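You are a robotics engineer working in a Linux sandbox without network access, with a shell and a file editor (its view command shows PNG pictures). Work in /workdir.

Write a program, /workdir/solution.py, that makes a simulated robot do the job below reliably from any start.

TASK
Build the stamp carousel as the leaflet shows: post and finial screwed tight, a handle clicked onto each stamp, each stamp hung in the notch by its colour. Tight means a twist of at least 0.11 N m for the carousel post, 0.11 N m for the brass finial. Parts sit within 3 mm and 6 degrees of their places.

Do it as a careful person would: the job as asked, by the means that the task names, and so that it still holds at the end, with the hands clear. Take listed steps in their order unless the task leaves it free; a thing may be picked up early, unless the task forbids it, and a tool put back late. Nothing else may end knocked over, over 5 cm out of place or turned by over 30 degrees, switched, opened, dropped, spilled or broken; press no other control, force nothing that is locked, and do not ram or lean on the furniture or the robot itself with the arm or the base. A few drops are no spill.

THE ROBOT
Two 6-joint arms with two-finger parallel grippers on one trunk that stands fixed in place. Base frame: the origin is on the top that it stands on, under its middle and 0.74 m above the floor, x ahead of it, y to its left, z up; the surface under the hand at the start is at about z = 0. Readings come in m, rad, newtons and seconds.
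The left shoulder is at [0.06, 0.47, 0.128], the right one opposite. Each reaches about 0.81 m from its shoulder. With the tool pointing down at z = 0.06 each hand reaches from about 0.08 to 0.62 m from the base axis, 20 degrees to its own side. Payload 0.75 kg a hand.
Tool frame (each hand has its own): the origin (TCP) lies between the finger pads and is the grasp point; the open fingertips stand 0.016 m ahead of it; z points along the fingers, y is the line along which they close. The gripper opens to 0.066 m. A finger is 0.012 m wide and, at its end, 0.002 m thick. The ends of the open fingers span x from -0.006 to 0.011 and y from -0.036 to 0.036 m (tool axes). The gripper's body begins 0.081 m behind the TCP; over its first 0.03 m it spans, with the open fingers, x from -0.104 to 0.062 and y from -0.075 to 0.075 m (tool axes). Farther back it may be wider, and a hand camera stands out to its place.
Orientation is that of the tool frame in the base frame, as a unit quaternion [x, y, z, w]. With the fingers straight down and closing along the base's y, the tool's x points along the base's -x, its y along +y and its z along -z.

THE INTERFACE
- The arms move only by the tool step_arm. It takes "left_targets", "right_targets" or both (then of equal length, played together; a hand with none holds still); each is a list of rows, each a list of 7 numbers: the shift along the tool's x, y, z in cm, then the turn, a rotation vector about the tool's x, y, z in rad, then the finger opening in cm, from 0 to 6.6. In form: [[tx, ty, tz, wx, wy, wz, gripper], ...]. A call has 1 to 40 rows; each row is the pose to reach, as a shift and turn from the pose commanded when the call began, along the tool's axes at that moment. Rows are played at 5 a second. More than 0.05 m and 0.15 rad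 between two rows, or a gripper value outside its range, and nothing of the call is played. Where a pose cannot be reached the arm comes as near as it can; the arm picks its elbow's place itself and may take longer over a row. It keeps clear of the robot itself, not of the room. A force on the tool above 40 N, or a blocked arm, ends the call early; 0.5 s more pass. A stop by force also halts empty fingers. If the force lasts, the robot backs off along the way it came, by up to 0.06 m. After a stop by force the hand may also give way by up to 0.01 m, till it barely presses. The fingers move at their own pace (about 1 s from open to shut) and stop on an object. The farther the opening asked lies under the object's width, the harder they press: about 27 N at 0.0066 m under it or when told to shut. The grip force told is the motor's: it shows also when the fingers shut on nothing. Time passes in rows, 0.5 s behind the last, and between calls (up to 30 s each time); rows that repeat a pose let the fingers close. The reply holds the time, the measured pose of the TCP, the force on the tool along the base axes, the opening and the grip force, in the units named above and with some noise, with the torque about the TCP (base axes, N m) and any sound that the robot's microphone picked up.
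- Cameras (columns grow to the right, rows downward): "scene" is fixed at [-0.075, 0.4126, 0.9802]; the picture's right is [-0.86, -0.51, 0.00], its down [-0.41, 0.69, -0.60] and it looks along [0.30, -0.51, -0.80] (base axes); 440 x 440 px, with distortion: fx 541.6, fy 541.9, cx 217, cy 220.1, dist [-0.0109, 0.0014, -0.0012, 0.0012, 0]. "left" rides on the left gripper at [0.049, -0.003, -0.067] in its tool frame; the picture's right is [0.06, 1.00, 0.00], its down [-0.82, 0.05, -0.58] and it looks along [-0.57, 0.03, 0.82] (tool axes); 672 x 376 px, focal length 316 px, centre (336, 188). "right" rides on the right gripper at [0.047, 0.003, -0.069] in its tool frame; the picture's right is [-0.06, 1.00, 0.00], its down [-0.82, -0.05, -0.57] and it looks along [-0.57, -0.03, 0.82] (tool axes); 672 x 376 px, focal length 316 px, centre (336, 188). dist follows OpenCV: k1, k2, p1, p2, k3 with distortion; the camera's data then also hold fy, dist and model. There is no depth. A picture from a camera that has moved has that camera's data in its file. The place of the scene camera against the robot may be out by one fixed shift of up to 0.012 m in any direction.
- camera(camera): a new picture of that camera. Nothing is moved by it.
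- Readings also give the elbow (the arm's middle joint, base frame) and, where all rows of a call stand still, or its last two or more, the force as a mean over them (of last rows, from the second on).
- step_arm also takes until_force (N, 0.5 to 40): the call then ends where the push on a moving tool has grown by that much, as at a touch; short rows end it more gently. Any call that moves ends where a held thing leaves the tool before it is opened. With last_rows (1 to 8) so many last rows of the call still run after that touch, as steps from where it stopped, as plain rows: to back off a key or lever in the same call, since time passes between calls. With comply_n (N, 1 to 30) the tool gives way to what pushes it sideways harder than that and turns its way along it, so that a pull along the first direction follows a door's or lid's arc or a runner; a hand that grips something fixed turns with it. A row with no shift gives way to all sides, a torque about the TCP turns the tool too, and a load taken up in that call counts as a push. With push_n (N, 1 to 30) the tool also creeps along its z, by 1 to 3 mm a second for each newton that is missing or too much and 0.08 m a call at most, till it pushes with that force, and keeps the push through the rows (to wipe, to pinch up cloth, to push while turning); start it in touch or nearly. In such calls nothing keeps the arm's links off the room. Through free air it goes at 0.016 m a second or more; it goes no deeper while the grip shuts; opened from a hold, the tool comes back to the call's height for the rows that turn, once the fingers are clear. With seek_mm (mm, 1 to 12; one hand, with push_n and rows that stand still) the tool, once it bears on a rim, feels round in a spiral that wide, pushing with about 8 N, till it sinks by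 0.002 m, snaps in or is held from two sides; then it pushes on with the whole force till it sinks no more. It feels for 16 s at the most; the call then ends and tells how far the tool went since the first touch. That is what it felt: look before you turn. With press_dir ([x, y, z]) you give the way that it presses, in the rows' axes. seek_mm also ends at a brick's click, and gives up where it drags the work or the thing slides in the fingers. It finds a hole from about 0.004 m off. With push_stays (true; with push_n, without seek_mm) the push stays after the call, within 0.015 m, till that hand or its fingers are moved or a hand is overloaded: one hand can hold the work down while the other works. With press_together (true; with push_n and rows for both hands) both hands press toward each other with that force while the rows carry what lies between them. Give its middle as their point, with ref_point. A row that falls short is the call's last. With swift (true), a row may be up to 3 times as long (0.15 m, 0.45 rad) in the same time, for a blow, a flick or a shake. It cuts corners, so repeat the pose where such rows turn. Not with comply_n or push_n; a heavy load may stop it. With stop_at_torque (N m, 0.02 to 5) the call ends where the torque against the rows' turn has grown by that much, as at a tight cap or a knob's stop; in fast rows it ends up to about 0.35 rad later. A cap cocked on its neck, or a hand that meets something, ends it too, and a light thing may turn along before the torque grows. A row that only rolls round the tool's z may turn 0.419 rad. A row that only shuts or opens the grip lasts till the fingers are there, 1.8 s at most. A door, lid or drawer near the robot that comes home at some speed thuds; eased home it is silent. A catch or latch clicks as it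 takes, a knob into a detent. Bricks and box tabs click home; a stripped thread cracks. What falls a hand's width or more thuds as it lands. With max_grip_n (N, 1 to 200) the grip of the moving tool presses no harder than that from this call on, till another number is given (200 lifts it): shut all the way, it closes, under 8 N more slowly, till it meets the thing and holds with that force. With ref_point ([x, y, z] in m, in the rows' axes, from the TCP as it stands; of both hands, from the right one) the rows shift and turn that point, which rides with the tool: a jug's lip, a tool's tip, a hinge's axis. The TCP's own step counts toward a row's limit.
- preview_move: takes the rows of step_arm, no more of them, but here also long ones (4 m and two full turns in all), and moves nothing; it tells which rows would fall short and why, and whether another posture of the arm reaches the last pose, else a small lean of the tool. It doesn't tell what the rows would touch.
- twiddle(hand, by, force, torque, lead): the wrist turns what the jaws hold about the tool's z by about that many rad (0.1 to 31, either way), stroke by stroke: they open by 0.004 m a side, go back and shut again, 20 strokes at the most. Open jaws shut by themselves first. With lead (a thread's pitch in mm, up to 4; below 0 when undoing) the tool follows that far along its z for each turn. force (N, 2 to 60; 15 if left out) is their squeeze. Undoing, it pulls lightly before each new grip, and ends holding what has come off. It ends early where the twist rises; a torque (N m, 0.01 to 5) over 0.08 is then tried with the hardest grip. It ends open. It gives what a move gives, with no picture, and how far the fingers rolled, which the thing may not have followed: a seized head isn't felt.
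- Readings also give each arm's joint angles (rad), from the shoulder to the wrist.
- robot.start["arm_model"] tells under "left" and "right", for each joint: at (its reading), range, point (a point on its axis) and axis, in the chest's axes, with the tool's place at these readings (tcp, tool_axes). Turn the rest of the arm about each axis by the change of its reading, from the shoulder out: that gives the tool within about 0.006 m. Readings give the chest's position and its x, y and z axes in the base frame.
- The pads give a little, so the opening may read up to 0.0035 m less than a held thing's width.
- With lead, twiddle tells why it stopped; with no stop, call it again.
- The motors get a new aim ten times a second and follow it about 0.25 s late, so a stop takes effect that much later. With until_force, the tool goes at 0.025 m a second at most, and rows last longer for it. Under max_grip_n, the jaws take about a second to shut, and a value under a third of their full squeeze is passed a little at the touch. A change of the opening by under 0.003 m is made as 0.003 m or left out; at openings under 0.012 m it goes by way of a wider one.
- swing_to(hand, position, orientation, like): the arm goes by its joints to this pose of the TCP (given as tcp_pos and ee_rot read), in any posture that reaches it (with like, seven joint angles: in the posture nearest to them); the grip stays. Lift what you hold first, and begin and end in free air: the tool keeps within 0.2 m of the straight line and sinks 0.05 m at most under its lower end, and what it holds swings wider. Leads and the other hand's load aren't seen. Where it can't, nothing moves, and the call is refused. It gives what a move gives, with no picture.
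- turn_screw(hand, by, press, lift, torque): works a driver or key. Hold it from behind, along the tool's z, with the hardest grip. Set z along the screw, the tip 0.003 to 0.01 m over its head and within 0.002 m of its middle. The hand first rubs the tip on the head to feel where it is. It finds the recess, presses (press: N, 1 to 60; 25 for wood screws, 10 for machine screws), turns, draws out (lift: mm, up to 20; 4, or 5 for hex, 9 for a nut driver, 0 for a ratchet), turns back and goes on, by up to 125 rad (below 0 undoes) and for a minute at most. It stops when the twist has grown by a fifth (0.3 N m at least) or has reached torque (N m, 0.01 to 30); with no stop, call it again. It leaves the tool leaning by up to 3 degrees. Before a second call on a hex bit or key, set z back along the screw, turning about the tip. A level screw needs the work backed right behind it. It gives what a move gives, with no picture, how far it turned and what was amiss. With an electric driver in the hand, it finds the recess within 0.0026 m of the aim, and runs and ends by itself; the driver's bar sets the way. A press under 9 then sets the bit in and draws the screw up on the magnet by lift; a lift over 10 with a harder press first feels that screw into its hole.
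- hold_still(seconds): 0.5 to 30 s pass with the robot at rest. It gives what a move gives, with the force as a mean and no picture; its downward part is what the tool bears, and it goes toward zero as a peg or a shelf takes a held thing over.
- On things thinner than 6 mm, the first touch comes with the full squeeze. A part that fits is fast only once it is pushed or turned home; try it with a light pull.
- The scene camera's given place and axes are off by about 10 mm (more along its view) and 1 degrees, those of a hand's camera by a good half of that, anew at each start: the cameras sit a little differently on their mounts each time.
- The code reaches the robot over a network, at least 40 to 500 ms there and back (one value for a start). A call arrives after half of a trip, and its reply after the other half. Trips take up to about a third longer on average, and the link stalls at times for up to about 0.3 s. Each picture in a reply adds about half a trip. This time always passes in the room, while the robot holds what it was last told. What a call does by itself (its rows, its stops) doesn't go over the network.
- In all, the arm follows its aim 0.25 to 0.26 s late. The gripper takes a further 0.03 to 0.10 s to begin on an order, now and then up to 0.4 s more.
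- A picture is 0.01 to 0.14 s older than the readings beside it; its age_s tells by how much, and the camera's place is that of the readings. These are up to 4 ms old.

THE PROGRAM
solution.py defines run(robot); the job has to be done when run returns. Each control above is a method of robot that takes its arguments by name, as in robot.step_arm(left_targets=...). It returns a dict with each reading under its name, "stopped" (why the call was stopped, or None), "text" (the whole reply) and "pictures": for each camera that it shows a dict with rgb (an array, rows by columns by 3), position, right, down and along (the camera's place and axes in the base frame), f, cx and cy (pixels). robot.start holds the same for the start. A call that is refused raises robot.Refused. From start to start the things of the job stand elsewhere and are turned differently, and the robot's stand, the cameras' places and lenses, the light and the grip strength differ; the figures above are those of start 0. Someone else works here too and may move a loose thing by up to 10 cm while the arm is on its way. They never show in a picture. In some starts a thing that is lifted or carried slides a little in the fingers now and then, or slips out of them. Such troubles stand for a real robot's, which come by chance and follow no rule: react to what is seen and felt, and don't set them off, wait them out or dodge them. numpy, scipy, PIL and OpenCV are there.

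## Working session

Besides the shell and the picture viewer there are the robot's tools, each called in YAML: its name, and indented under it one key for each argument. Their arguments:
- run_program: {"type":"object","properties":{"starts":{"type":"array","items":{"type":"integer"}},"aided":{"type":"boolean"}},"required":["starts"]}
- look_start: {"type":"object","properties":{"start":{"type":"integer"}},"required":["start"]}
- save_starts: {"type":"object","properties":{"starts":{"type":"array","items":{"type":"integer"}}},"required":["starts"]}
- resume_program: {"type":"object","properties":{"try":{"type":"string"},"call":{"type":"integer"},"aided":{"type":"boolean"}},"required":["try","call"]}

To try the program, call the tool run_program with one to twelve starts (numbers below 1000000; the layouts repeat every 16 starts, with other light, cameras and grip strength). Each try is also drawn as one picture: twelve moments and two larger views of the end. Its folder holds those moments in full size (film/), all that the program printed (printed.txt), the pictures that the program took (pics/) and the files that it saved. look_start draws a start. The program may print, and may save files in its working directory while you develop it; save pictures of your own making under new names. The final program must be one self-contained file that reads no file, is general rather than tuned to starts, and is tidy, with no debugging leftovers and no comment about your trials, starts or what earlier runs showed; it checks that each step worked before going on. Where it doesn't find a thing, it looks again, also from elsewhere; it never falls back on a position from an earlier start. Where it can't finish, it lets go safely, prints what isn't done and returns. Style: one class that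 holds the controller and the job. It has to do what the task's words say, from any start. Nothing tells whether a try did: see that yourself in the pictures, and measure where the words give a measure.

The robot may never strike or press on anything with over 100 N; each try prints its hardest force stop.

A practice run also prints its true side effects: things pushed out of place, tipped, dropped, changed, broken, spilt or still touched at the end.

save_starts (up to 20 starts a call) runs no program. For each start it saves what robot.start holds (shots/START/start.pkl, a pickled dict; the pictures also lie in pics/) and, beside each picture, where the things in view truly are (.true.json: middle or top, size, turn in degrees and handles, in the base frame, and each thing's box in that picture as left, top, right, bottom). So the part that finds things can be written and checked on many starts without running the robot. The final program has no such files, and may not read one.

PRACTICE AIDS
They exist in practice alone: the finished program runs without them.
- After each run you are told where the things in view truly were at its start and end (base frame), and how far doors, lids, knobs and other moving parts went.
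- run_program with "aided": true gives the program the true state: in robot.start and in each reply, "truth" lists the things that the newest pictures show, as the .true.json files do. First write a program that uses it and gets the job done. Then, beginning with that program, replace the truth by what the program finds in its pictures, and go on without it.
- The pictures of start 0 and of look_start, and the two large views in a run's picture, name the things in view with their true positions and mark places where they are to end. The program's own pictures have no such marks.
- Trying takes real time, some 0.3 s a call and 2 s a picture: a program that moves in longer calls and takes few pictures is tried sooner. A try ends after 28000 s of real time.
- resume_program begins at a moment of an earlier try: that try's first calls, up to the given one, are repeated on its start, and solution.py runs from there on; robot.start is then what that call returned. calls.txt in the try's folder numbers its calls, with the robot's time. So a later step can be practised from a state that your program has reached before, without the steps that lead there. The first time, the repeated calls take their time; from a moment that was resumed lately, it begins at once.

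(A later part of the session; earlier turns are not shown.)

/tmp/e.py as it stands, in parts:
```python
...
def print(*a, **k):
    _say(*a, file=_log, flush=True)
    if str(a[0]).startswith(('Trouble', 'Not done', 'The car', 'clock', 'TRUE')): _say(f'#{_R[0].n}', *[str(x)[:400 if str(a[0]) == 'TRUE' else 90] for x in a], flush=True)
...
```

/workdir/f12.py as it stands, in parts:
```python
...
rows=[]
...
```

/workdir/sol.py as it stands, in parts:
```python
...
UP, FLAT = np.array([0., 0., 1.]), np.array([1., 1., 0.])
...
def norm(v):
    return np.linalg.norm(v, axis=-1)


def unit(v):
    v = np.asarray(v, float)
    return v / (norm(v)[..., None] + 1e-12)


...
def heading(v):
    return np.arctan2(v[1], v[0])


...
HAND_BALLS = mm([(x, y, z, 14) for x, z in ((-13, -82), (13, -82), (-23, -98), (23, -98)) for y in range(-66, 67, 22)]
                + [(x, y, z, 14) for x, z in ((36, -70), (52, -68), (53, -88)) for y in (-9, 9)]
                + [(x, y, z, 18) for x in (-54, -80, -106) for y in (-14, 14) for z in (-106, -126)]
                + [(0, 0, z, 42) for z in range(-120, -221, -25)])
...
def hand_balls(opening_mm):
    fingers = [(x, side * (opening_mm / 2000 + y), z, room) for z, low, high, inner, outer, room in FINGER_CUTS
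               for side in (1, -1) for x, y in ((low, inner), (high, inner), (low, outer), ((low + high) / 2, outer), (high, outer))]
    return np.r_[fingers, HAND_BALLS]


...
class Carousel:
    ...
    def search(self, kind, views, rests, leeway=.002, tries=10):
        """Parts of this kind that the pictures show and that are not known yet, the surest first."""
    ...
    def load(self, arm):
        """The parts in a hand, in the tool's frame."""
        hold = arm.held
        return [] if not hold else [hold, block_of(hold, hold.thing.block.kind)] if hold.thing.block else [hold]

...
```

```bash
cd /workdir && export OMP_NUM_THREADS=1 OPENBLAS_NUM_THREADS=1 && cat > f16.py <<'E'
from f13 import *
rows[:]=[d for d in rows if not d['bad'] or "robot's body" in d['t']]
S=[d for d in rows if d['q'][0]<1.28 and d['rad']<.165 and d['tz']<.03]
nf=len(hand_balls(32))-len(HAND_BALLS)
for d in sorted(S,key=lambda d:d['rad']):
    P=d['P']-arm.shoulder*FLAT; rad=norm(P*FLAT)-d['r']; out=unit((d['p']-arm.shoulder)*FLAT); R=d['R']
    m=re.search(r'short by ([0-9.]+)',d['t'])
    print('BAD' if d['bad'] else '   ',m.group(1) if m and d['bad'] else '     ',d['q'],'az %5.2f rad %.3f z %.3f'%(heading(d['p']-arm.shoulder),d['rad'],d['tz']),'z.out %5.2f x.out %5.2f y.out %5.2f'%(R[:,2]@out,R[:,0]@out,R[:,1]@out),'minrad<.06 %.3f <.12 %.3f all %.3f'%(rad[P[:,2]-d['r']<.06].min(),rad[P[:,2]-d['r']<.12].min(),rad.min()))
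E
python3 f16.py | cut -c1-200; grep -l . shots/15/pics/*.true.json | head -3
```

```text
BAD 0.06 [-0.3   0.2   2.42  0.18  1.44  0.11] az  0.01 rad 0.105 z 0.020 z.out -0.69 x.out -0.51 y.out  0.51 minrad<.06 0.093 <.12 0.093 all 0.093
BAD 0.069 [-0.2  -0.66  2.84  0.02  0.96  2.04] az -0.18 rad 0.110 z 0.014 z.out  0.01 x.out  0.48 y.out  0.88 minrad<.06 0.071 <.12 0.028 all 0.028
BAD 0.06 [ 1.08 -0.65  2.84 -0.    0.96  2.2 ] az  1.08 rad 0.111 z 0.014 z.out -0.00 x.out  0.59 y.out  0.81 minrad<.06 0.073 <.12 0.034 all 0.034
BAD 0.079 [ 0.48 -0.58  2.8   0.1   0.99  0.81] az  0.62 rad 0.111 z 0.014 z.out -0.06 x.out -0.53 y.out  0.85 minrad<.06 0.075 <.12 0.041 all 0.041
          [ 0.49 -0.24  2.68  0.    1.04  0.  ] az  0.49 rad 0.111 z 0.001 z.out -0.33 x.out -0.95 y.out  0.00 minrad<.06 0.106 <.12 0.076 all 0.076
BAD 0.05 [ 0.03 -0.53  2.82 -0.03  0.92 -0.32] az -0.02 rad 0.112 z 0.004 z.out -0.07 x.out -0.93 y.out -0.37 minrad<.06 0.086 <.12 0.053 all 0.053
BAD 0.084 [-0.23 -0.59  2.86 -0.    0.86  1.37] az -0.23 rad 0.112 z -0.000 z.out  0.00 x.out -0.20 y.out  0.98 minrad<.06 0.064 <.12 0.030 all 0.030
BAD 0.077 [ 0.05 -0.61  2.88 -0.03  0.85  0.84] az  0.01 rad 0.112 z 0.000 z.out  0.02 x.out -0.71 y.out  0.70 minrad<.06 0.063 <.12 0.041 all 0.041
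BAD 0.063 [-0.11 -0.42  2.77 -0.13  0.97 -0.48] az -0.29 rad 0.112 z 0.004 z.out -0.14 x.out -0.72 y.out -0.68 minrad<.06 0.080 <.12 0.068 all 0.068
BAD 0.087 [ 0.55 -0.6   2.86 -0.    0.89  1.7 ] az  0.55 rad 0.112 z 0.004 z.out -0.00 x.out  0.13 y.out  0.99 minrad<.06 0.071 <.12 0.031 all 0.031
BAD 0.054 [ 1.16 -0.58  2.86  0.    0.86 -0.52] az  1.16 rad 0.113 z -0.000 z.out  0.00 x.out -0.87 y.out -0.50 minrad<.06 0.073 <.12 0.051 all 0.051
BAD 0.083 [-0.65 -0.36  2.76  0.19  0.97  0.51] az -0.38 rad 0.113 z 0.001 z.out -0.16 x.out -0.59 y.out  0.79 minrad<.06 0.078 <.12 0.064 all 0.064
BAD 0.048 [ 1.13 -0.57  2.86 -0.    0.85  0.29] az  1.13 rad 0.116 z 0.000 z.out  0.00 x.out -0.96 y.out  0.29 minrad<.06 0.085 <.12 0.049 all 0.049
BAD 0.04 [ 0.75 -0.84  2.98  0.05  0.79 -0.18] az  0.81 rad 0.116 z 0.000 z.out  0.21 x.out -0.97 y.out -0.09 minrad<.06 0.033 <.12 0.027 all 0.023
BAD 0.077 [ 0.92 -0.62  2.92 -0.4   0.89 -1.28] az  0.35 rad 0.116 z 0.001 z.out  0.16 x.out  0.49 y.out -0.86 minrad<.06 0.050 <.12 0.018 all 0.018
BAD 0.076 [ 0.71 -0.62  2.82  0.    0.94 -1.61] az  0.71 rad 0.117 z 0.014 z.out -0.00 x.out  0.04 y.out -1.00 minrad<.06 0.082 <.12 0.038 all 0.038
BAD 0.077 [ 0.97 -0.37  2.78 -0.37  1.    2.45] az  0.44 rad 0.118 z 0.005 z.out -0.04 x.out  0.10 y.out  0.99 minrad<.06 0.077 <.12 0.045 all 0.045
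BAD 0.075 [ 0.03 -0.53  2.83 -0.15  0.89 -1.14] az -0.17 rad 0.119 z 0.004 z.out -0.02 x.out -0.14 y.out -0.99 minrad<.06 0.077 <.12 0.038 all 0.038
BAD 0.062 [ 0.97 -0.55  2.85 -0.    0.85  0.55] az  0.97 rad 0.119 z 0.000 z.out  0.00 x.out -0.85 y.out  0.53 minrad<.06 0.077 <.12 0.058 all 0.058
BAD 0.075 [ 1.26 -0.54  2.84  0.23  0.9  -1.94] az  1.56 rad 0.119 z 0.004 z.out  0.01 x.out -0.08 y.out -1.00 minrad<.06 0.075 <.12 0.039 all 0.039
BAD 0.081 [-0.54 -0.55  2.83  0.06  0.88  1.15] az -0.46 rad 0.119 z 0.004 z.out -0.01 x.out -0.31 y.out  0.95 minrad<.06 0.075 <.12 0.037 all 0.037
BAD 0.065 [-0.73 -0.31  2.72  0.17  0.98  0.42] az -0.50 rad 0.119 z 0.001 z.out -0.20 x.out -0.69 y.out  0.69 minrad<.06 0.089 <.12 0.081 all 0.081
BAD 0.073 [-0.11 -0.55  2.85  0.01  0.84 -1.28] az -0.10 rad 0.119 z 0.000 z.out  0.00 x.out -0.29 y.out -0.96 minrad<.06 0.069 <.12 0.036 all 0.036
BAD 0.075 [ 0.83 -0.55  2.84  0.    0.84 -2.16] az  0.83 rad 0.120 z 0.000 z.out -0.00 x.out  0.56 y.out -0.83 minrad<.06 0.067 <.12 0.041 all 0.041
BAD 0.067 [ 0.56 -0.43  2.77  0.36  1.04 -2.38] az  1.10 rad 0.120 z 0.015 z.out -0.02 x.out  0.05 y.out -1.00 minrad<.06 0.081 <.12 0.044 all 0.044
BAD 0.066 [ 0.83 -0.57  2.8  -0.06  0.94  2.13] az  0.75 rad 0.120 z 0.014 z.out -0.02 x.out  0.43 y.out  0.90 minrad<.06 0.082 <.12 0.041 all 0.041
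          [-0.53 -0.13  2.55  0.01  1.19  0.01] az -0.52 rad 0.120 z 0.016 z.out -0.45 x.out -0.89 y.out  0.03 minrad<.06 0.114 <.12 0.098 all 0.098
BAD 0.053 [-0.12 -0.46  2.78 -0.11  0.92  2.48] az -0.26 rad 0.121 z 0.004 z.out -0.08 x.out  0.64 y.out  0.76 minrad<.06 0.081 <.12 0.059 all 0.059
BAD 0.07 [ 0.21 -0.54  2.84  0.    0.84 -1.45] az  0.21 rad 0.121 z 0.000 z.out  0.00 x.out -0.12 y.out -0.99 minrad<.06 0.075 <.12 0.041 all 0.041
BAD 0.071 [ 0.22 -0.21  2.73  0.41  1.04 -2.64] az  0.81 rad 0.122 z 0.002 z.out -0.09 x.out  0.17 y.out -0.98 minrad<.06 0.083 <.12 0.061 all 0.061
BAD 0.078 [-0.4  -0.53  2.84 -0.    0.84  1.05] az -0.40 rad 0.122 z 0.000 z.out  0.00 x.out -0.50 y.out  0.87 minrad<.06 0.070 <.12 0.041 all 0.041
BAD 0.055 [ 0.26 -0.47  2.75  0.15  0.99 -2.43] az  0.45 rad 0.122 z 0.014 z.out -0.09 x.out  0.53 y.out -0.84 minrad<.06 0.088 <.12 0.057 all 0.057
BAD 0.076 [ 0.38 -0.49  2.88  0.45  0.91 -2.14] az  0.99 rad 0.123 z 0.001 z.out  0.12 x.out -0.32 y.out -0.94 minrad<.06 0.064 <.12 0.033 all 0.033
BAD 0.06 [-0.26 -0.41  2.77  0.09  0.9   0.48] az -0.14 rad 0.123 z 0.000 z.out -0.11 x.out -0.79 y.out  0.61 minrad<.06 0.090 <.12 0.074 all 0.074
BAD 0.056 [ 0.09 -0.64  2.83  0.07  0.9   2.23] az  0.18 rad 0.123 z 0.014 z.out  0.05 x.out  0.71 y.out  0.70 minrad<.06 0.078 <.12 0.046 all 0.046
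BAD 0.02 [-0.41 -0.59  2.81  0.    0.92 -0.29] az -0.41 rad 0.123 z 0.014 z.out  0.00 x.out -0.96 y.out -0.29 minrad<.06 0.101 <.12 0.056 all 0.056
BAD 0.073 [-0.18 -0.53  2.83 -0.    0.83  1.28] az -0.18 rad 0.123 z -0.000 z.out  0.00 x.out -0.29 y.out  0.96 minrad<.06 0.073 <.12 0.040 all 0.040
BAD 0.063 [ 0.29 -0.39  2.78 -0.28  0.92  2.35] az -0.07 rad 0.124 z 0.001 z.out -0.06 x.out  0.22 y.out  0.97 minrad<.06 0.082 <.12 0.050 all 0.050
BAD 0.059 [ 0.45 -0.52  2.83 -0.    0.83  2.49] az  0.45 rad 0.124 z 0.000 z.out -0.00 x.out  0.80 y.out  0.61 minrad<.06 0.078 <.12 0.044 all 0.044
BAD 0.041 [ 0.98 -0.21  2.65  0.23  1.06  0.39] az  1.30 rad 0.125 z 0.005 z.out -0.26 x.out -0.60 y.out  0.75 minrad<.06 0.097 <.12 0.093 all 0.093
BAD 0.063 [ 0.36 -0.28  2.71  0.25  0.98  0.54] az  0.69 rad 0.126 z 0.001 z.out -0.16 x.out -0.48 y.out  0.86 minrad<.06 0.090 <.12 0.073 all 0.073
BAD 0.032 [-0.23 -0.57  2.8  -0.    0.92  2.59] az -0.24 rad 0.126 z 0.014 z.out -0.00 x.out  0.85 y.out  0.53 minrad<.06 0.097 <.12 0.034 all 0.034
BAD 0.036 [ 0.85 -1.03  3.    0.06  0.81 -0.17] az  0.93 rad 0.127 z 0.015 z.out  0.35 x.out -0.93 y.out -0.05 minrad<.06 0.090 <.12 0.026 all 0.001
BAD 0.076 [ 0.55 -0.15  2.78 -0.59  1.1  -0.42] az -0.37 rad 0.127 z 0.008 z.out  0.13 x.out  0.15 y.out -0.98 minrad<.06 0.054 <.12 0.045 all 0.045
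          [1.26 0.14 2.39 0.15 1.39 0.12] az  1.48 rad 0.127 z 0.019 z.out -0.65 x.out -0.64 y.out  0.42 minrad<.06 0.116 <.12 0.116 all 0.116
BAD 0.059 [ 0.47 -0.68  2.93  0.54  0.99  1.2 ] az  1.24 rad 0.127 z 0.016 z.out  0.28 x.out  0.60 y.out  0.75 minrad<.06 0.060 <.12 0.018 all 0.018
BAD 0.063 [ 1.23 -0.75  2.97 -0.39  0.78  1.26] az  0.79 rad 0.128 z 0.001 z.out  0.27 x.out -0.80 y.out  0.53 minrad<.06 0.052 <.12 0.038 all 0.032
BAD 0.029 [-0.58 -0.52  2.81 -0.    0.85  0.28] az -0.58 rad 0.128 z 0.004 z.out  0.00 x.out -0.96 y.out  0.28 minrad<.06 0.102 <.12 0.061 all 0.061
BAD 0.057 [-0.02 -0.01  2.61  0.41  1.18  0.33] az  0.58 rad 0.128 z 0.008 z.out -0.22 x.out -0.26 y.out  0.94 minrad<.06 0.097 <.12 0.091 all 0.091
BAD 0.064 [ 0.22 -0.5   2.82  0.    0.82 -1.61] az  0.22 rad 0.128 z 0.000 z.out -0.00 x.out  0.04 y.out -1.00 minrad<.06 0.082 <.12 0.048 all 0.048
BAD 0.064 [ 0.49 -0.6   2.92 -0.59  1.02 -1.  ] az -0.38 rad 0.128 z 0.016 z.out  0.30 x.out  0.54 y.out -0.79 minrad<.06 0.060 <.12 0.018 all 0.018
BAD 0.063 [ 0.15 -0.42  2.77  0.38  1.02  0.82] az  0.67 rad 0.128 z 0.015 z.out  0.00 x.out  0.01 y.out  1.00 minrad<.06 0.088 <.12 0.049 all 0.049
BAD 0.037 [-0.2  -0.58  2.87  0.05  0.78  2.66] az -0.14 rad 0.129 z 0.000 z.out  0.08 x.out  0.92 y.out  0.38 minrad<.06 0.087 <.12 0.016 all 0.016
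BAD 0.077 [-0.69 -0.26  2.91  0.7   1.03 -2.64] az  0.40 rad 0.130 z 0.004 z.out  0.34 x.out -0.41 y.out -0.85 minrad<.06 0.025 <.12 0.025 all 0.025
BAD 0.049 [ 0.46 -0.19  2.67 -0.31  1.03 -0.46] az  0.05 rad 0.130 z 0.001 z.out -0.20 x.out -0.42 y.out -0.89 minrad<.06 0.096 <.12 0.083 all 0.083
BAD 0.059 [-0.21 -0.49  2.76 -0.15  0.94  2.15] az -0.39 rad 0.130 z 0.014 z.out -0.04 x.out  0.30 y.out  0.95 minrad<.06 0.093 <.12 0.052 all 0.052
BAD 0.058 [ 0.45 -0.45  2.79 -0.27  0.89  2.1 ] az  0.12 rad 0.131 z 0.004 z.out -0.00 x.out  0.02 y.out  1.00 minrad<.06 0.090 <.12 0.051 all 0.051
BAD 0.028 [-0.46 -0.52  2.77  0.01  0.92  0.38] az -0.44 rad 0.131 z 0.014 z.out -0.02 x.out -0.92 y.out  0.40 minrad<.06 0.105 <.12 0.068 all 0.068
BAD 0.07 [ 0.42 -0.46  2.86 -0.52  0.94 -0.93] az -0.26 rad 0.131 z 0.005 z.out  0.16 x.out  0.35 y.out -0.92 minrad<.06 0.069 <.12 0.038 all 0.038
BAD 0.05 [ 1.25 -0.48  2.81 -0.    0.82  1.36] az  1.25 rad 0.132 z -0.000 z.out  0.00 x.out -0.21 y.out  0.98 minrad<.06 0.083 <.12 0.049 all 0.049
BAD 0.057 [-0.33 -0.45  2.78  0.21  0.88 -2.08] az -0.08 rad 0.132 z 0.004 z.out -0.02 x.out  0.11 y.out -0.99 minrad<.06 0.091 <.12 0.053 all 0.053
BAD 0.042 [ 0.17 -0.39  2.74 -0.17  0.91  2.41] az -0.03 rad 0.133 z 0.004 z.out -0.09 x.out  0.50 y.out  0.86 minrad<.06 0.092 <.12 0.066 all 0.066
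BAD 0.064 [-0.32 -0.48  2.81  0.    0.82 -1.9 ] az -0.32 rad 0.133 z -0.000 z.out -0.00 x.out  0.33 y.out -0.95 minrad<.06 0.081 <.12 0.049 all 0.049
BAD 0.038 [-0.62 -0.63  2.9   0.1   0.74 -0.51] az -0.51 rad 0.133 z 0.000 z.out  0.14 x.out -0.93 y.out -0.34 minrad<.06 0.090 <.12 0.053 all 0.053
          [ 0.83 -0.12  2.58 -0.09  1.07 -0.15] az  0.71 rad 0.133 z 0.001 z.out -0.36 x.out -0.87 y.out -0.32 minrad<.06 0.121 <.12 0.101 all 0.101
BAD 0.064 [ 0.75 -0.48  2.81 -0.02  0.82  1.58] az  0.73 rad 0.133 z 0.000 z.out  0.00 x.out -0.02 y.out  1.00 minrad<.06 0.087 <.12 0.054 all 0.054
          [-0.37 -0.31  2.68 -0.07  0.96 -0.25] az -0.46 rad 0.134 z 0.004 z.out -0.19 x.out -0.91 y.out -0.38 minrad<.06 0.113 <.12 0.085 all 0.085
BAD 0.037 [-0.38 -0.28  2.64  0.2   1.06 -2.69] az -0.13 rad 0.134 z 0.015 z.out -0.22 x.out  0.65 y.out -0.73 minrad<.06 0.107 <.12 0.095 all 0.072
BAD 0.061 [ 1.13 -0.42  2.78  0.46  1.01 -2.29] az  1.72 rad 0.134 z 0.015 z.out  0.07 x.out -0.16 y.out -0.99 minrad<.06 0.086 <.12 0.051 all 0.051
BAD 0.074 [ 0.98 -0.38  2.85  0.57  0.93  0.82] az  1.70 rad 0.134 z 0.002 z.out  0.17 x.out  0.32 y.out  0.93 minrad<.06 0.073 <.12 0.042 all 0.042
BAD 0.068 [-1.04 -0.35  2.78  0.45  0.96 -2.36] az -0.48 rad 0.135 z 0.005 z.out  0.04 x.out -0.08 y.out -1.00 minrad<.06 0.088 <.12 0.054 all 0.054
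BAD 0.068 [ 0.02 -0.54  2.88 -0.42  0.81 -1.37] az -0.44 rad 0.135 z 0.001 z.out  0.15 x.out  0.50 y.out -0.85 minrad<.06 0.068 <.12 0.036 all 0.036
BAD 0.06 [ 0.71 -0.47  2.8  -0.    0.81  2.04] az  0.71 rad 0.135 z 0.000 z.out -0.00 x.out  0.45 y.out  0.89 minrad<.06 0.082 <.12 0.052 all 0.052
BAD 0.062 [ 0.75 -0.72  2.98  0.56  0.83  1.5 ] az  1.40 rad 0.135 z 0.005 z.out  0.34 x.out  0.74 y.out  0.58 minrad<.06 0.052 <.12 0.031 all 0.031
BAD 0.059 [ 0.55 -0.3   2.72  0.27  0.93  0.68] az  0.87 rad 0.135 z 0.001 z.out -0.11 x.out -0.37 y.out  0.92 minrad<.06 0.095 <.12 0.070 all 0.070
BAD 0.018 [ 0.17 -0.47  2.8   0.    0.81 -0.17] az  0.17 rad 0.135 z -0.000 z.out  0.00 x.out -0.99 y.out -0.17 minrad<.06 0.107 <.12 0.067 all 0.067
BAD 0.046 [ 0.6  -0.48  2.79 -0.    0.83  0.75] az  0.60 rad 0.136 z 0.004 z.out  0.00 x.out -0.73 y.out  0.68 minrad<.06 0.094 <.12 0.067 all 0.067
BAD 0.056 [ 1.11 -0.48  2.79 -0.37  0.95 -1.07] az  0.66 rad 0.136 z 0.015 z.out  0.06 x.out  0.18 y.out -0.98 minrad<.06 0.091 <.12 0.053 all 0.053
          [ 0.54 -0.21  2.62 -0.11  1.02 -0.25] az  0.41 rad 0.136 z 0.005 z.out -0.27 x.out -0.86 y.out -0.43 minrad<.06 0.118 <.12 0.096 all 0.096
BAD 0.043 [ 0.16 -0.48  2.79  0.    0.83 -2.14] az  0.16 rad 0.137 z 0.004 z.out -0.00 x.out  0.54 y.out -0.84 minrad<.06 0.091 <.12 0.057 all 0.057
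BAD 0.038 [-0.04 -0.37  2.74 -0.13  0.87  2.43] az -0.18 rad 0.137 z 0.000 z.out -0.08 x.out  0.58 y.out  0.81 minrad<.06 0.096 <.12 0.071 all 0.071
BAD 0.055 [-0.09 -0.54  2.83  0.19  0.8  -1.3 ] az  0.11 rad 0.137 z 0.004 z.out  0.08 x.out -0.55 y.out -0.83 minrad<.06 0.081 <.12 0.047 all 0.047
BAD 0.047 [ 0.13 -0.5   2.77  0.21  0.91  1.25] az  0.37 rad 0.137 z 0.014 z.out  0.01 x.out  0.05 y.out  1.00 minrad<.06 0.097 <.12 0.057 all 0.057
BAD 0.053 [ 0.24 -0.41  2.76  0.12  0.84  0.91] az  0.36 rad 0.138 z 0.000 z.out -0.05 x.out -0.43 y.out  0.90 minrad<.06 0.095 <.12 0.061 all 0.061
BAD 0.018 [-0.09 -0.47  2.78 -0.    0.83  0.23] az -0.10 rad 0.138 z 0.004 z.out  0.00 x.out -0.97 y.out  0.23 minrad<.06 0.114 <.12 0.071 all 0.071
          [1.18 0.21 2.34 0.02 1.36 0.01] az  1.20 rad 0.139 z 0.004 z.out -0.69 x.out -0.72 y.out  0.04 minrad<.06 0.134 <.12 0.134 all 0.134
          [ 0.39 -0.14  2.54  0.09  1.14  0.16] az  0.51 rad 0.139 z 0.015 z.out -0.37 x.out -0.87 y.out  0.33 minrad<.06 0.128 <.12 0.108 all 0.108
BAD 0.021 [-0.29 -0.21  2.63  0.15  0.99  0.35] az -0.11 rad 0.140 z 0.001 z.out -0.24 x.out -0.78 y.out  0.58 minrad<.06 0.115 <.12 0.100 all 0.100
BAD 0.021 [0.81 0.1  2.54 0.47 1.25 0.3 ] az  1.45 rad 0.140 z 0.009 z.out -0.22 x.out -0.20 y.out  0.96 minrad<.06 0.109 <.12 0.103 all 0.103
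BAD 0.024 [ 0.37 -0.46  2.78  0.    0.83 -0.42] az  0.37 rad 0.140 z 0.004 z.out  0.00 x.out -0.91 y.out -0.41 minrad<.06 0.108 <.12 0.075 all 0.075
BAD 0.049 [ 0.34 -0.46  2.78 -0.    0.83  1.69] az  0.34 rad 0.140 z 0.004 z.out -0.00 x.out  0.12 y.out  0.99 minrad<.06 0.098 <.12 0.059 all 0.059
BAD 0.036 [ 0.27 -0.45  2.79  0.    0.8  -0.59] az  0.27 rad 0.140 z -0.000 z.out  0.00 x.out -0.83 y.out -0.56 minrad<.06 0.097 <.12 0.080 all 0.080
BAD 0.054 [ 0.22 -0.83  2.97  0.47  0.82  1.87] az  0.74 rad 0.140 z 0.015 z.out  0.36 x.out  0.82 y.out  0.44 minrad<.06 0.078 <.12 0.028 all 0.026
          [ 0.9  -0.37  2.71 -0.02  0.89 -0.14] az  0.87 rad 0.141 z 0.004 z.out -0.10 x.out -0.98 y.out -0.17 minrad<.06 0.123 <.12 0.083 all 0.083
BAD 0.009 [-1.55 -0.42  2.97  0.79  1.09 -2.53] az -0.33 rad 0.142 z 0.018 z.out  0.50 x.out -0.54 y.out -0.68 minrad<.06 0.056 <.12 0.015 all 0.015
BAD 0.049 [ 0.04 -0.46  2.8   0.12  0.79 -1.44] az  0.16 rad 0.142 z 0.000 z.out  0.03 x.out -0.33 y.out -0.94 minrad<.06 0.090 <.12 0.056 all 0.056
BAD 0.04 [ 0.72 -0.34  2.71  0.14  0.9   0.66] az  0.88 rad 0.143 z 0.004 z.out -0.10 x.out -0.61 y.out  0.79 minrad<.06 0.104 <.12 0.081 all 0.081
BAD 0.039 [ 1.   -0.51  2.84  0.22  0.76 -1.3 ] az  1.22 rad 0.143 z 0.000 z.out  0.10 x.out -0.59 y.out -0.80 minrad<.06 0.086 <.12 0.052 all 0.052
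BAD 0.02 [ 0.84 -0.03  2.58  0.41  1.15  0.39] az  1.36 rad 0.143 z 0.007 z.out -0.22 x.out -0.30 y.out  0.93 minrad<.06 0.111 <.12 0.102 all 0.102
BAD 0.049 [ 0.94 -0.34  2.74 -0.31  0.88 -0.89] az  0.61 rad 0.144 z 0.001 z.out -0.03 x.out -0.12 y.out -0.99 minrad<.06 0.102 <.12 0.066 all 0.066
BAD 0.041 [-0.84 -0.66  2.94  0.64  0.91  1.27] az -0.09 rad 0.144 z 0.016 z.out  0.36 x.out  0.67 y.out  0.65 minrad<.06 0.067 <.12 0.031 all 0.031
BAD 0.039 [ 1.14 -0.46  2.73 -0.11  0.9  -1.15] az  1.02 rad 0.144 z 0.014 z.out -0.02 x.out -0.23 y.out -0.97 minrad<.06 0.107 <.12 0.063 all 0.063
BAD 0.007 [ 0.11 -0.48  2.75  0.    0.88 -0.31] az  0.11 rad 0.144 z 0.014 z.out  0.00 x.out -0.95 y.out -0.30 minrad<.06 0.121 <.12 0.077 all 0.077
BAD 0.061 [ 0.41 -0.2   2.81 -0.71  1.11  2.65] az -0.57 rad 0.145 z 0.018 z.out  0.28 x.out -0.29 y.out  0.92 minrad<.06 0.080 <.12 0.049 all 0.049
BAD 0.024 [ 0.49 -0.32  2.69  0.11  0.91 -2.6 ] az  0.62 rad 0.146 z 0.004 z.out -0.12 x.out  0.73 y.out -0.67 minrad<.06 0.110 <.12 0.079 all 0.070
          [-0.18 -0.38  2.72  0.01  0.86  0.15] az -0.17 rad 0.146 z 0.004 z.out -0.06 x.out -0.98 y.out  0.18 minrad<.06 0.126 <.12 0.085 all 0.085
BAD 0.047 [ 0.05 -0.44  2.79  0.22  0.79 -1.64] az  0.26 rad 0.146 z 0.000 z.out  0.04 x.out -0.29 y.out -0.96 minrad<.06 0.094 <.12 0.059 all 0.059
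          [ 0.54 -0.54  2.78 -0.01  0.83  0.17] az  0.52 rad 0.146 z 0.014 z.out  0.06 x.out -0.99 y.out  0.14 minrad<.06 0.121 <.12 0.072 all 0.072
          [-0.33 -0.47  2.74  0.    0.87 -0.2 ] az -0.33 rad 0.147 z 0.014 z.out  0.00 x.out -0.98 y.out -0.20 minrad<.06 0.127 <.12 0.079 all 0.079
BAD 0.008 [ 0.97 -0.57  2.8  -0.03  0.81  0.28] az  0.94 rad 0.147 z 0.014 z.out  0.10 x.out -0.97 y.out  0.22 minrad<.06 0.118 <.12 0.070 all 0.070
BAD 0.035 [ 1.   -0.59  2.89 -0.19  0.67  0.74] az  0.83 rad 0.148 z 0.000 z.out  0.19 x.out -0.89 y.out  0.42 minrad<.06 0.070 <.12 0.066 all 0.062
          [ 1.2  -0.47  2.74 -0.    0.87  2.74] az  1.20 rad 0.148 z 0.014 z.out -0.00 x.out  0.92 y.out  0.39 minrad<.06 0.123 <.12 0.035 all 0.035
BAD 0.044 [-0.51 -0.43  2.75  0.    0.81 -2.22] az -0.51 rad 0.149 z 0.004 z.out -0.00 x.out  0.60 y.out -0.80 minrad<.06 0.104 <.12 0.071 all 0.071
BAD 0.046 [ 0.58 -0.41  2.76  0.    0.79 -1.42] az  0.58 rad 0.149 z 0.000 z.out  0.00 x.out -0.15 y.out -0.99 minrad<.06 0.101 <.12 0.067 all 0.067
BAD 0.027 [ 0.92 -0.41  2.76  0.    0.79 -0.78] az  0.92 rad 0.149 z 0.000 z.out  0.00 x.out -0.71 y.out -0.70 minrad<.06 0.101 <.12 0.078 all 0.078
BAD 0.018 [-1.   -0.08  2.56  0.34  1.1   0.43] az -0.60 rad 0.150 z 0.006 z.out -0.24 x.out -0.43 y.out  0.87 minrad<.06 0.119 <.12 0.110 all 0.110
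BAD 0.038 [ 0.06 -0.5   2.77 -0.2   0.85 -1.69] az -0.14 rad 0.150 z 0.014 z.out  0.07 x.out  0.43 y.out -0.90 minrad<.06 0.101 <.12 0.059 all 0.059
          [-0.62 -0.15  2.53  0.13  1.11  0.25] az -0.48 rad 0.151 z 0.015 z.out -0.32 x.out -0.83 y.out  0.46 minrad<.06 0.135 <.12 0.116 all 0.116
BAD 0.031 [ 0.78 -0.4   2.76  0.    0.79 -0.89] az  0.78 rad 0.151 z 0.000 z.out  0.00 x.out -0.63 y.out -0.78 minrad<.06 0.100 <.12 0.074 all 0.074
BAD 0.034 [ 1.08 -0.27  2.67 -0.28  0.94 -0.73] az  0.79 rad 0.151 z 0.005 z.out -0.10 x.out -0.34 y.out -0.94 minrad<.06 0.111 <.12 0.083 all 0.083
          [ 0.7  -0.4   2.75  0.    0.79 -0.08] az  0.70 rad 0.151 z -0.000 z.out  0.00 x.out -1.00 y.out -0.08 minrad<.06 0.125 <.12 0.083 all 0.083
          [ 0.41 -0.24  2.63 -0.11  0.95  2.78] az  0.29 rad 0.151 z 0.004 z.out -0.18 x.out  0.83 y.out  0.53 minrad<.06 0.124 <.12 0.103 all 0.065
BAD 0.03 [ 0.46 -0.68  2.93  0.57  0.81 -1.58] az  1.03 rad 0.151 z 0.015 z.out  0.34 x.out -0.73 y.out -0.59 minrad<.06 0.074 <.12 0.045 all 0.045
BAD 0.039 [ 0.25 -0.32  2.72  0.25  0.86 -2.22] az  0.50 rad 0.151 z 0.000 z.out -0.05 x.out  0.21 y.out -0.98 minrad<.06 0.109 <.12 0.074 all 0.074
BAD 0.016 [-0.3  -0.24  2.63  0.15  0.96  0.47] az -0.14 rad 0.151 z 0.004 z.out -0.17 x.out -0.73 y.out  0.67 minrad<.06 0.120 <.12 0.107 all 0.107
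BAD 0.024 [-0.01 -0.76  2.92  0.26  0.7  -0.69] az  0.21 rad 0.152 z 0.015 z.out  0.32 x.out -0.90 y.out -0.29 minrad<.06 0.110 <.12 0.056 all 0.038
          [ 0.12 -0.41  2.74 -0.    0.81  2.78] az  0.12 rad 0.152 z 0.004 z.out -0.00 x.out  0.94 y.out  0.35 minrad<.06 0.121 <.12 0.036 all 0.036
BAD 0.027 [ 1.1  -0.45  2.72  0.    0.87 -1.61] az  1.10 rad 0.152 z 0.014 z.out -0.00 x.out  0.04 y.out -1.00 minrad<.06 0.117 <.12 0.073 all 0.073
BAD 0.015 [-0.21 -0.39  2.75  0.    0.79 -0.68] az -0.21 rad 0.153 z -0.000 z.out  0.00 x.out -0.78 y.out -0.63 minrad<.06 0.107 <.12 0.086 all 0.086
BAD 0.024 [-0.07 -0.45  2.72  0.    0.87 -2.39] az -0.07 rad 0.153 z 0.014 z.out -0.00 x.out  0.73 y.out -0.68 minrad<.06 0.118 <.12 0.073 all 0.073
BAD 0.037 [ 0.23 -0.4   2.76 -0.14  0.78 -1.56] az  0.11 rad 0.154 z 0.000 z.out  0.02 x.out  0.21 y.out -0.98 minrad<.06 0.104 <.12 0.070 all 0.070
BAD 0.032 [ 0.62 -0.4   2.74  0.    0.81 -2.28] az  0.62 rad 0.154 z 0.004 z.out -0.00 x.out  0.65 y.out -0.76 minrad<.06 0.110 <.12 0.079 all 0.079
BAD 0.029 [ 0.27 -0.4   2.74 -0.11  0.8   1.63] az  0.16 rad 0.156 z 0.004 z.out  0.01 x.out -0.13 y.out  0.99 minrad<.06 0.108 <.12 0.074 all 0.074
BAD 0.025 [ 1.24 -0.41  2.77  0.22  0.77  1.57] az  1.44 rad 0.156 z 0.000 z.out  0.05 x.out  0.35 y.out  0.94 minrad<.06 0.101 <.12 0.067 all 0.067
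BAD 0.021 [-0.08 -0.45  2.72 -0.02  0.85  0.78] az -0.10 rad 0.156 z 0.014 z.out  0.01 x.out -0.73 y.out  0.68 minrad<.06 0.120 <.12 0.083 all 0.083
          [ 0.66  0.03  2.43 -0.01  1.17 -0.02] az  0.64 rad 0.156 z 0.002 z.out -0.47 x.out -0.88 y.out -0.05 minrad<.06 0.150 <.12 0.135 all 0.135
BAD 0.011 [ 0.86 -0.11  2.56 -0.32  1.07 -0.47] az  0.50 rad 0.156 z 0.006 z.out -0.22 x.out -0.46 y.out -0.86 minrad<.06 0.124 <.12 0.112 all 0.112
BAD 0.029 [-0.02 -0.68  2.9   0.41  0.73 -1.16] az  0.34 rad 0.156 z 0.015 z.out  0.30 x.out -0.81 y.out -0.50 minrad<.06 0.106 <.12 0.062 all 0.051
BAD 0.005 [ 0.21 -0.38  2.74  0.    0.78 -0.48] az  0.21 rad 0.156 z 0.000 z.out  0.00 x.out -0.89 y.out -0.46 minrad<.06 0.117 <.12 0.092 all 0.092
          [ 1.   -0.13  2.58 -0.28  1.01 -0.49] az  0.70 rad 0.157 z 0.001 z.out -0.21 x.out -0.53 y.out -0.82 minrad<.06 0.124 <.12 0.110 all 0.110
BAD 0.049 [ 0.05 -0.21  2.86  0.83  1.08 -2.64] az  1.10 rad 0.157 z 0.019 z.out  0.41 x.out -0.39 y.out -0.82 minrad<.06 0.079 <.12 0.044 all 0.044
BAD 0.046 [ 0.   -0.68  2.94  0.32  0.61  2.34] az  0.25 rad 0.157 z 0.005 z.out  0.32 x.out  0.89 y.out  0.32 minrad<.06 0.102 <.12 0.016 all 0.016
          [-0.11 -0.17  2.57 -0.11  1.   -0.27] az -0.22 rad 0.157 z 0.005 z.out -0.24 x.out -0.86 y.out -0.44 minrad<.06 0.137 <.12 0.115 all 0.115
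          [ 0.77 -0.1   2.52  0.13  1.07  0.24] az  0.91 rad 0.158 z 0.005 z.out -0.32 x.out -0.84 y.out  0.45 minrad<.06 0.142 <.12 0.123 all 0.123
          [ 0.47 -0.25  2.59 -0.18  1.01  2.62] az  0.29 rad 0.159 z 0.015 z.out -0.17 x.out  0.66 y.out  0.73 minrad<.06 0.130 <.12 0.110 all 0.091
          [-0.21 -0.34  2.71  0.02  0.8  -2.76] az -0.19 rad 0.159 z 0.000 z.out -0.03 x.out  0.91 y.out -0.40 minrad<.06 0.121 <.12 0.048 all 0.048
          [ 0.99 -0.43  2.76 -0.02  0.76  0.33] az  0.97 rad 0.159 z 0.004 z.out  0.05 x.out -0.96 y.out  0.29 minrad<.06 0.129 <.12 0.087 all 0.087
BAD 0.026 [ 0.92 -0.38  2.72 -0.    0.8   1.52] az  0.92 rad 0.159 z 0.004 z.out  0.00 x.out -0.05 y.out  1.00 minrad<.06 0.118 <.12 0.079 all 0.079
          [-0.54 -0.42  2.7   0.    0.86 -2.76] az -0.54 rad 0.159 z 0.014 z.out -0.00 x.out  0.93 y.out -0.38 minrad<.06 0.134 <.12 0.044 all 0.044
BAD 0.05 [ 1.18 -0.3   2.8   0.63  0.88  0.87] az  1.79 rad 0.159 z 0.002 z.out  0.17 x.out  0.33 y.out  0.93 minrad<.06 0.096 <.12 0.065 all 0.065
BAD 0.015 [ 0.6  -0.6   2.9  -0.04  0.58  0.1 ] az  0.58 rad 0.160 z 0.001 z.out  0.26 x.out -0.96 y.out  0.05 minrad<.06 0.073 <.12 0.067 all 0.056
          [ 0.58 -0.24  2.62  0.06  0.93  0.26] az  0.65 rad 0.160 z 0.004 z.out -0.16 x.out -0.92 y.out  0.36 minrad<.06 0.138 <.12 0.109 all 0.109
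BAD 0.01 [ 0.34 -0.42  2.7   0.    0.86 -0.59] az  0.33 rad 0.160 z 0.014 z.out  0.00 x.out -0.83 y.out -0.56 minrad<.06 0.128 <.12 0.098 all 0.098
          [ 1.19 -0.33  2.7  -0.03  0.81 -0.49] az  1.16 rad 0.160 z 0.000 z.out -0.04 x.out -0.86 y.out -0.51 minrad<.06 0.121 <.12 0.101 all 0.101
          [-0.34 -0.38  2.72  0.    0.8  -0.46] az -0.34 rad 0.161 z 0.004 z.out  0.00 x.out -0.90 y.out -0.44 minrad<.06 0.127 <.12 0.096 all 0.096
BAD 0.032 [-0.45 -0.36  2.72 -0.    0.78  1.3 ] az -0.45 rad 0.161 z -0.000 z.out  0.00 x.out -0.27 y.out  0.96 minrad<.06 0.111 <.12 0.077 all 0.077
          [ 0.04 -0.41  2.7   0.    0.85 -0.58] az  0.03 rad 0.161 z 0.014 z.out  0.00 x.out -0.84 y.out -0.55 minrad<.06 0.130 <.12 0.100 all 0.100
BAD 0.027 [ 0.24 -0.26  2.68  0.51  1.01  0.76] az  0.78 rad 0.161 z 0.016 z.out  0.04 x.out  0.07 y.out  1.00 minrad<.06 0.118 <.12 0.081 all 0.081
          [ 0.24 -0.36  2.72 -0.    0.78  0.23] az  0.24 rad 0.162 z -0.000 z.out  0.00 x.out -0.97 y.out  0.23 minrad<.06 0.131 <.12 0.094 all 0.094
BAD 0.025 [-0.34 -0.35  2.72 -0.    0.78  2.16] az -0.34 rad 0.162 z -0.000 z.out -0.00 x.out  0.55 y.out  0.83 minrad<.06 0.110 <.12 0.082 all 0.082
BAD 0.015 [ 0.72 -0.38  2.69  0.18  0.88 -1.93] az  0.88 rad 0.162 z 0.014 z.out -0.01 x.out  0.07 y.out -1.00 minrad<.06 0.126 <.12 0.082 all 0.082
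BAD 0.008 [ 0.3  -0.5   2.83 -0.02  0.64  0.08] az  0.28 rad 0.163 z 0.000 z.out  0.17 x.out -0.98 y.out  0.05 minrad<.06 0.127 <.12 0.079 all 0.079
BAD 0.049 [ 0.84 -0.17  2.83 -0.84  1.08  2.65] az -0.15 rad 0.163 z 0.019 z.out  0.39 x.out -0.36 y.out  0.85 minrad<.06 0.087 <.12 0.053 all 0.053
BAD 0.017 [ 0.84 -0.37  2.71 -0.    0.8   1.51] az  0.84 rad 0.163 z 0.004 z.out  0.00 x.out -0.06 y.out  1.00 minrad<.06 0.122 <.12 0.083 all 0.083
BAD 0.029 [-0.63 -0.66  2.9   0.44  0.69  1.99] az -0.28 rad 0.163 z 0.015 z.out  0.33 x.out  0.82 y.out  0.46 minrad<.06 0.102 <.12 0.041 all 0.041
          [ 0.05 -0.23  2.62 -0.17  0.93 -0.59] az -0.12 rad 0.163 z 0.004 z.out -0.14 x.out -0.63 y.out -0.76 minrad<.06 0.127 <.12 0.107 all 0.107
BAD 0.035 [ 0.78 -0.42  2.84  0.59  0.75  1.26] az  1.28 rad 0.164 z 0.001 z.out  0.23 x.out  0.55 y.out  0.80 minrad<.06 0.091 <.12 0.058 all 0.058
          [ 0.14 -0.35  2.71  0.    0.77 -2.51] az  0.14 rad 0.164 z -0.000 z.out -0.00 x.out  0.81 y.out -0.59 minrad<.06 0.117 <.12 0.069 all 0.069
shots/15/pics/000_left.true.json
shots/15/pics/000_right.true.json
shots/15/pics/000_scene.true.json
```

```bash
cd /workdir && export OMP_NUM_THREADS=1 OPENBLAS_NUM_THREADS=1 && cat > f15.py <<'E'
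from f13 import *
rows[:]=[d for d in rows if not d['bad'] or "robot's body" in d['t']]
S=[d for d in rows if d['q'][0]<1.28 and d['rad']<.3 and d['q'][2]<2.8]
print(len(S),sum(d['bad'] for d in S))
from scipy.optimize import minimize, differential_evolution
y=np.array([d['bad'] for d in S])
for op in (66,):
  b=hand_balls(op); r=b[:,3]
  P=np.array([d['ch'].p+b[:,:3]@d['ch'].R.T for d in S])-arm.shoulder*FLAT
  rad,z=np.hypot(P[...,0],P[...,1]),P[...,2]
  def acc(g): return np.mean((g<0)==y)
  def soft(g): return np.mean(1/(1+np.exp(np.clip(np.where(y,-g,g)/.003,-50,50))))
  def cyl(R,L,H): 
    out,over=rad-R,np.maximum(z-H,L-z)
    return (np.where((out>0)&(over>0),np.hypot(out,over),np.maximum(out,over))-r)
  models={'band':(lambda x:cyl(x[0],x[1],x[2]).min(1)-x[3],[(0,.16),(-.03,.08),(.02,.12),(0,.12)]),
   'band0':(lambda x:cyl(x[0],x[1],x[2]).min(1),[(0,.16),(-.03,.08),(.02,.12)]),
   'band+':(lambda x:np.minimum(cyl(x[0],x[1],x[2]).min(1)-x[3],cyl(x[4],0,x[5]).min(1)),[(0,.16),(-.03,.08),(.02,.12),(0,.12),(.02,.1),(.1,.25)]),
   }
  for k,(f,bd) in models.items():
    o=differential_evolution(lambda x:soft(f(x)),bd,maxiter=30,popsize=8,seed=1,polish=False); g=f(o.x); print(op,k,o.x*1e3,acc(g),'missed',np.sort(g[y&(g>0)]*1e3)[::-1][:12],'false',np.sort(g[~y&(g<0)]*1e3)[:8],flush=True)
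E
time python3 f15.py; cat shots/15/pics/000_scene.true.json | python3 -c "
import json,sys
d=json.load(sys.stdin); d=d if isinstance(d,list) else d.get('things',d)
print([t for t in d if 'finial' in t['name']])"
```

```text
638 179
66 band [90.34 53.71 57.67 21.36] 0.9482758620689655 missed [64.83 43.81 25.54 23.37 11.25 10.95  7.38  6.84  5.6   5.51  5.02  4.86] false [-7.8  -5.42 -4.83 -3.16 -1.08 -1.05 -0.91 -0.77]
66 band0 [106.45 -16.84  77.63] 0.9388714733542319 missed [61.42 44.44 23.25 21.51  7.81  7.18  6.95  6.74  5.66  5.19  4.42  4.1 ] false [-7.63 -7.18 -6.64 -3.72 -3.63 -2.62 -2.56 -1.55]
66 band+ [ 98.83  41.05  60.65  13.27  73.03 100.17] 0.9498432601880877 missed [59.82 33.56 25.03 22.54 11.27 11.01  6.5   6.    5.02  4.73  4.72  4.51] false [-5.6  -3.92 -2.64 -1.97 -1.85 -1.8  -1.51 -1.27]
[{'name': 'brass finial', 'centre': [0.13, -0.367, 0.014], 'size': [0.025, 0.025, 0.027], 'yaw': -161.0, 'tilt': 0, 'foot_top_z': [0.0, 0.027], 'box': [294, 224, 303, 235]}]
real	0m5.481s
user	0m5.397s
sys	0m0.052s
```

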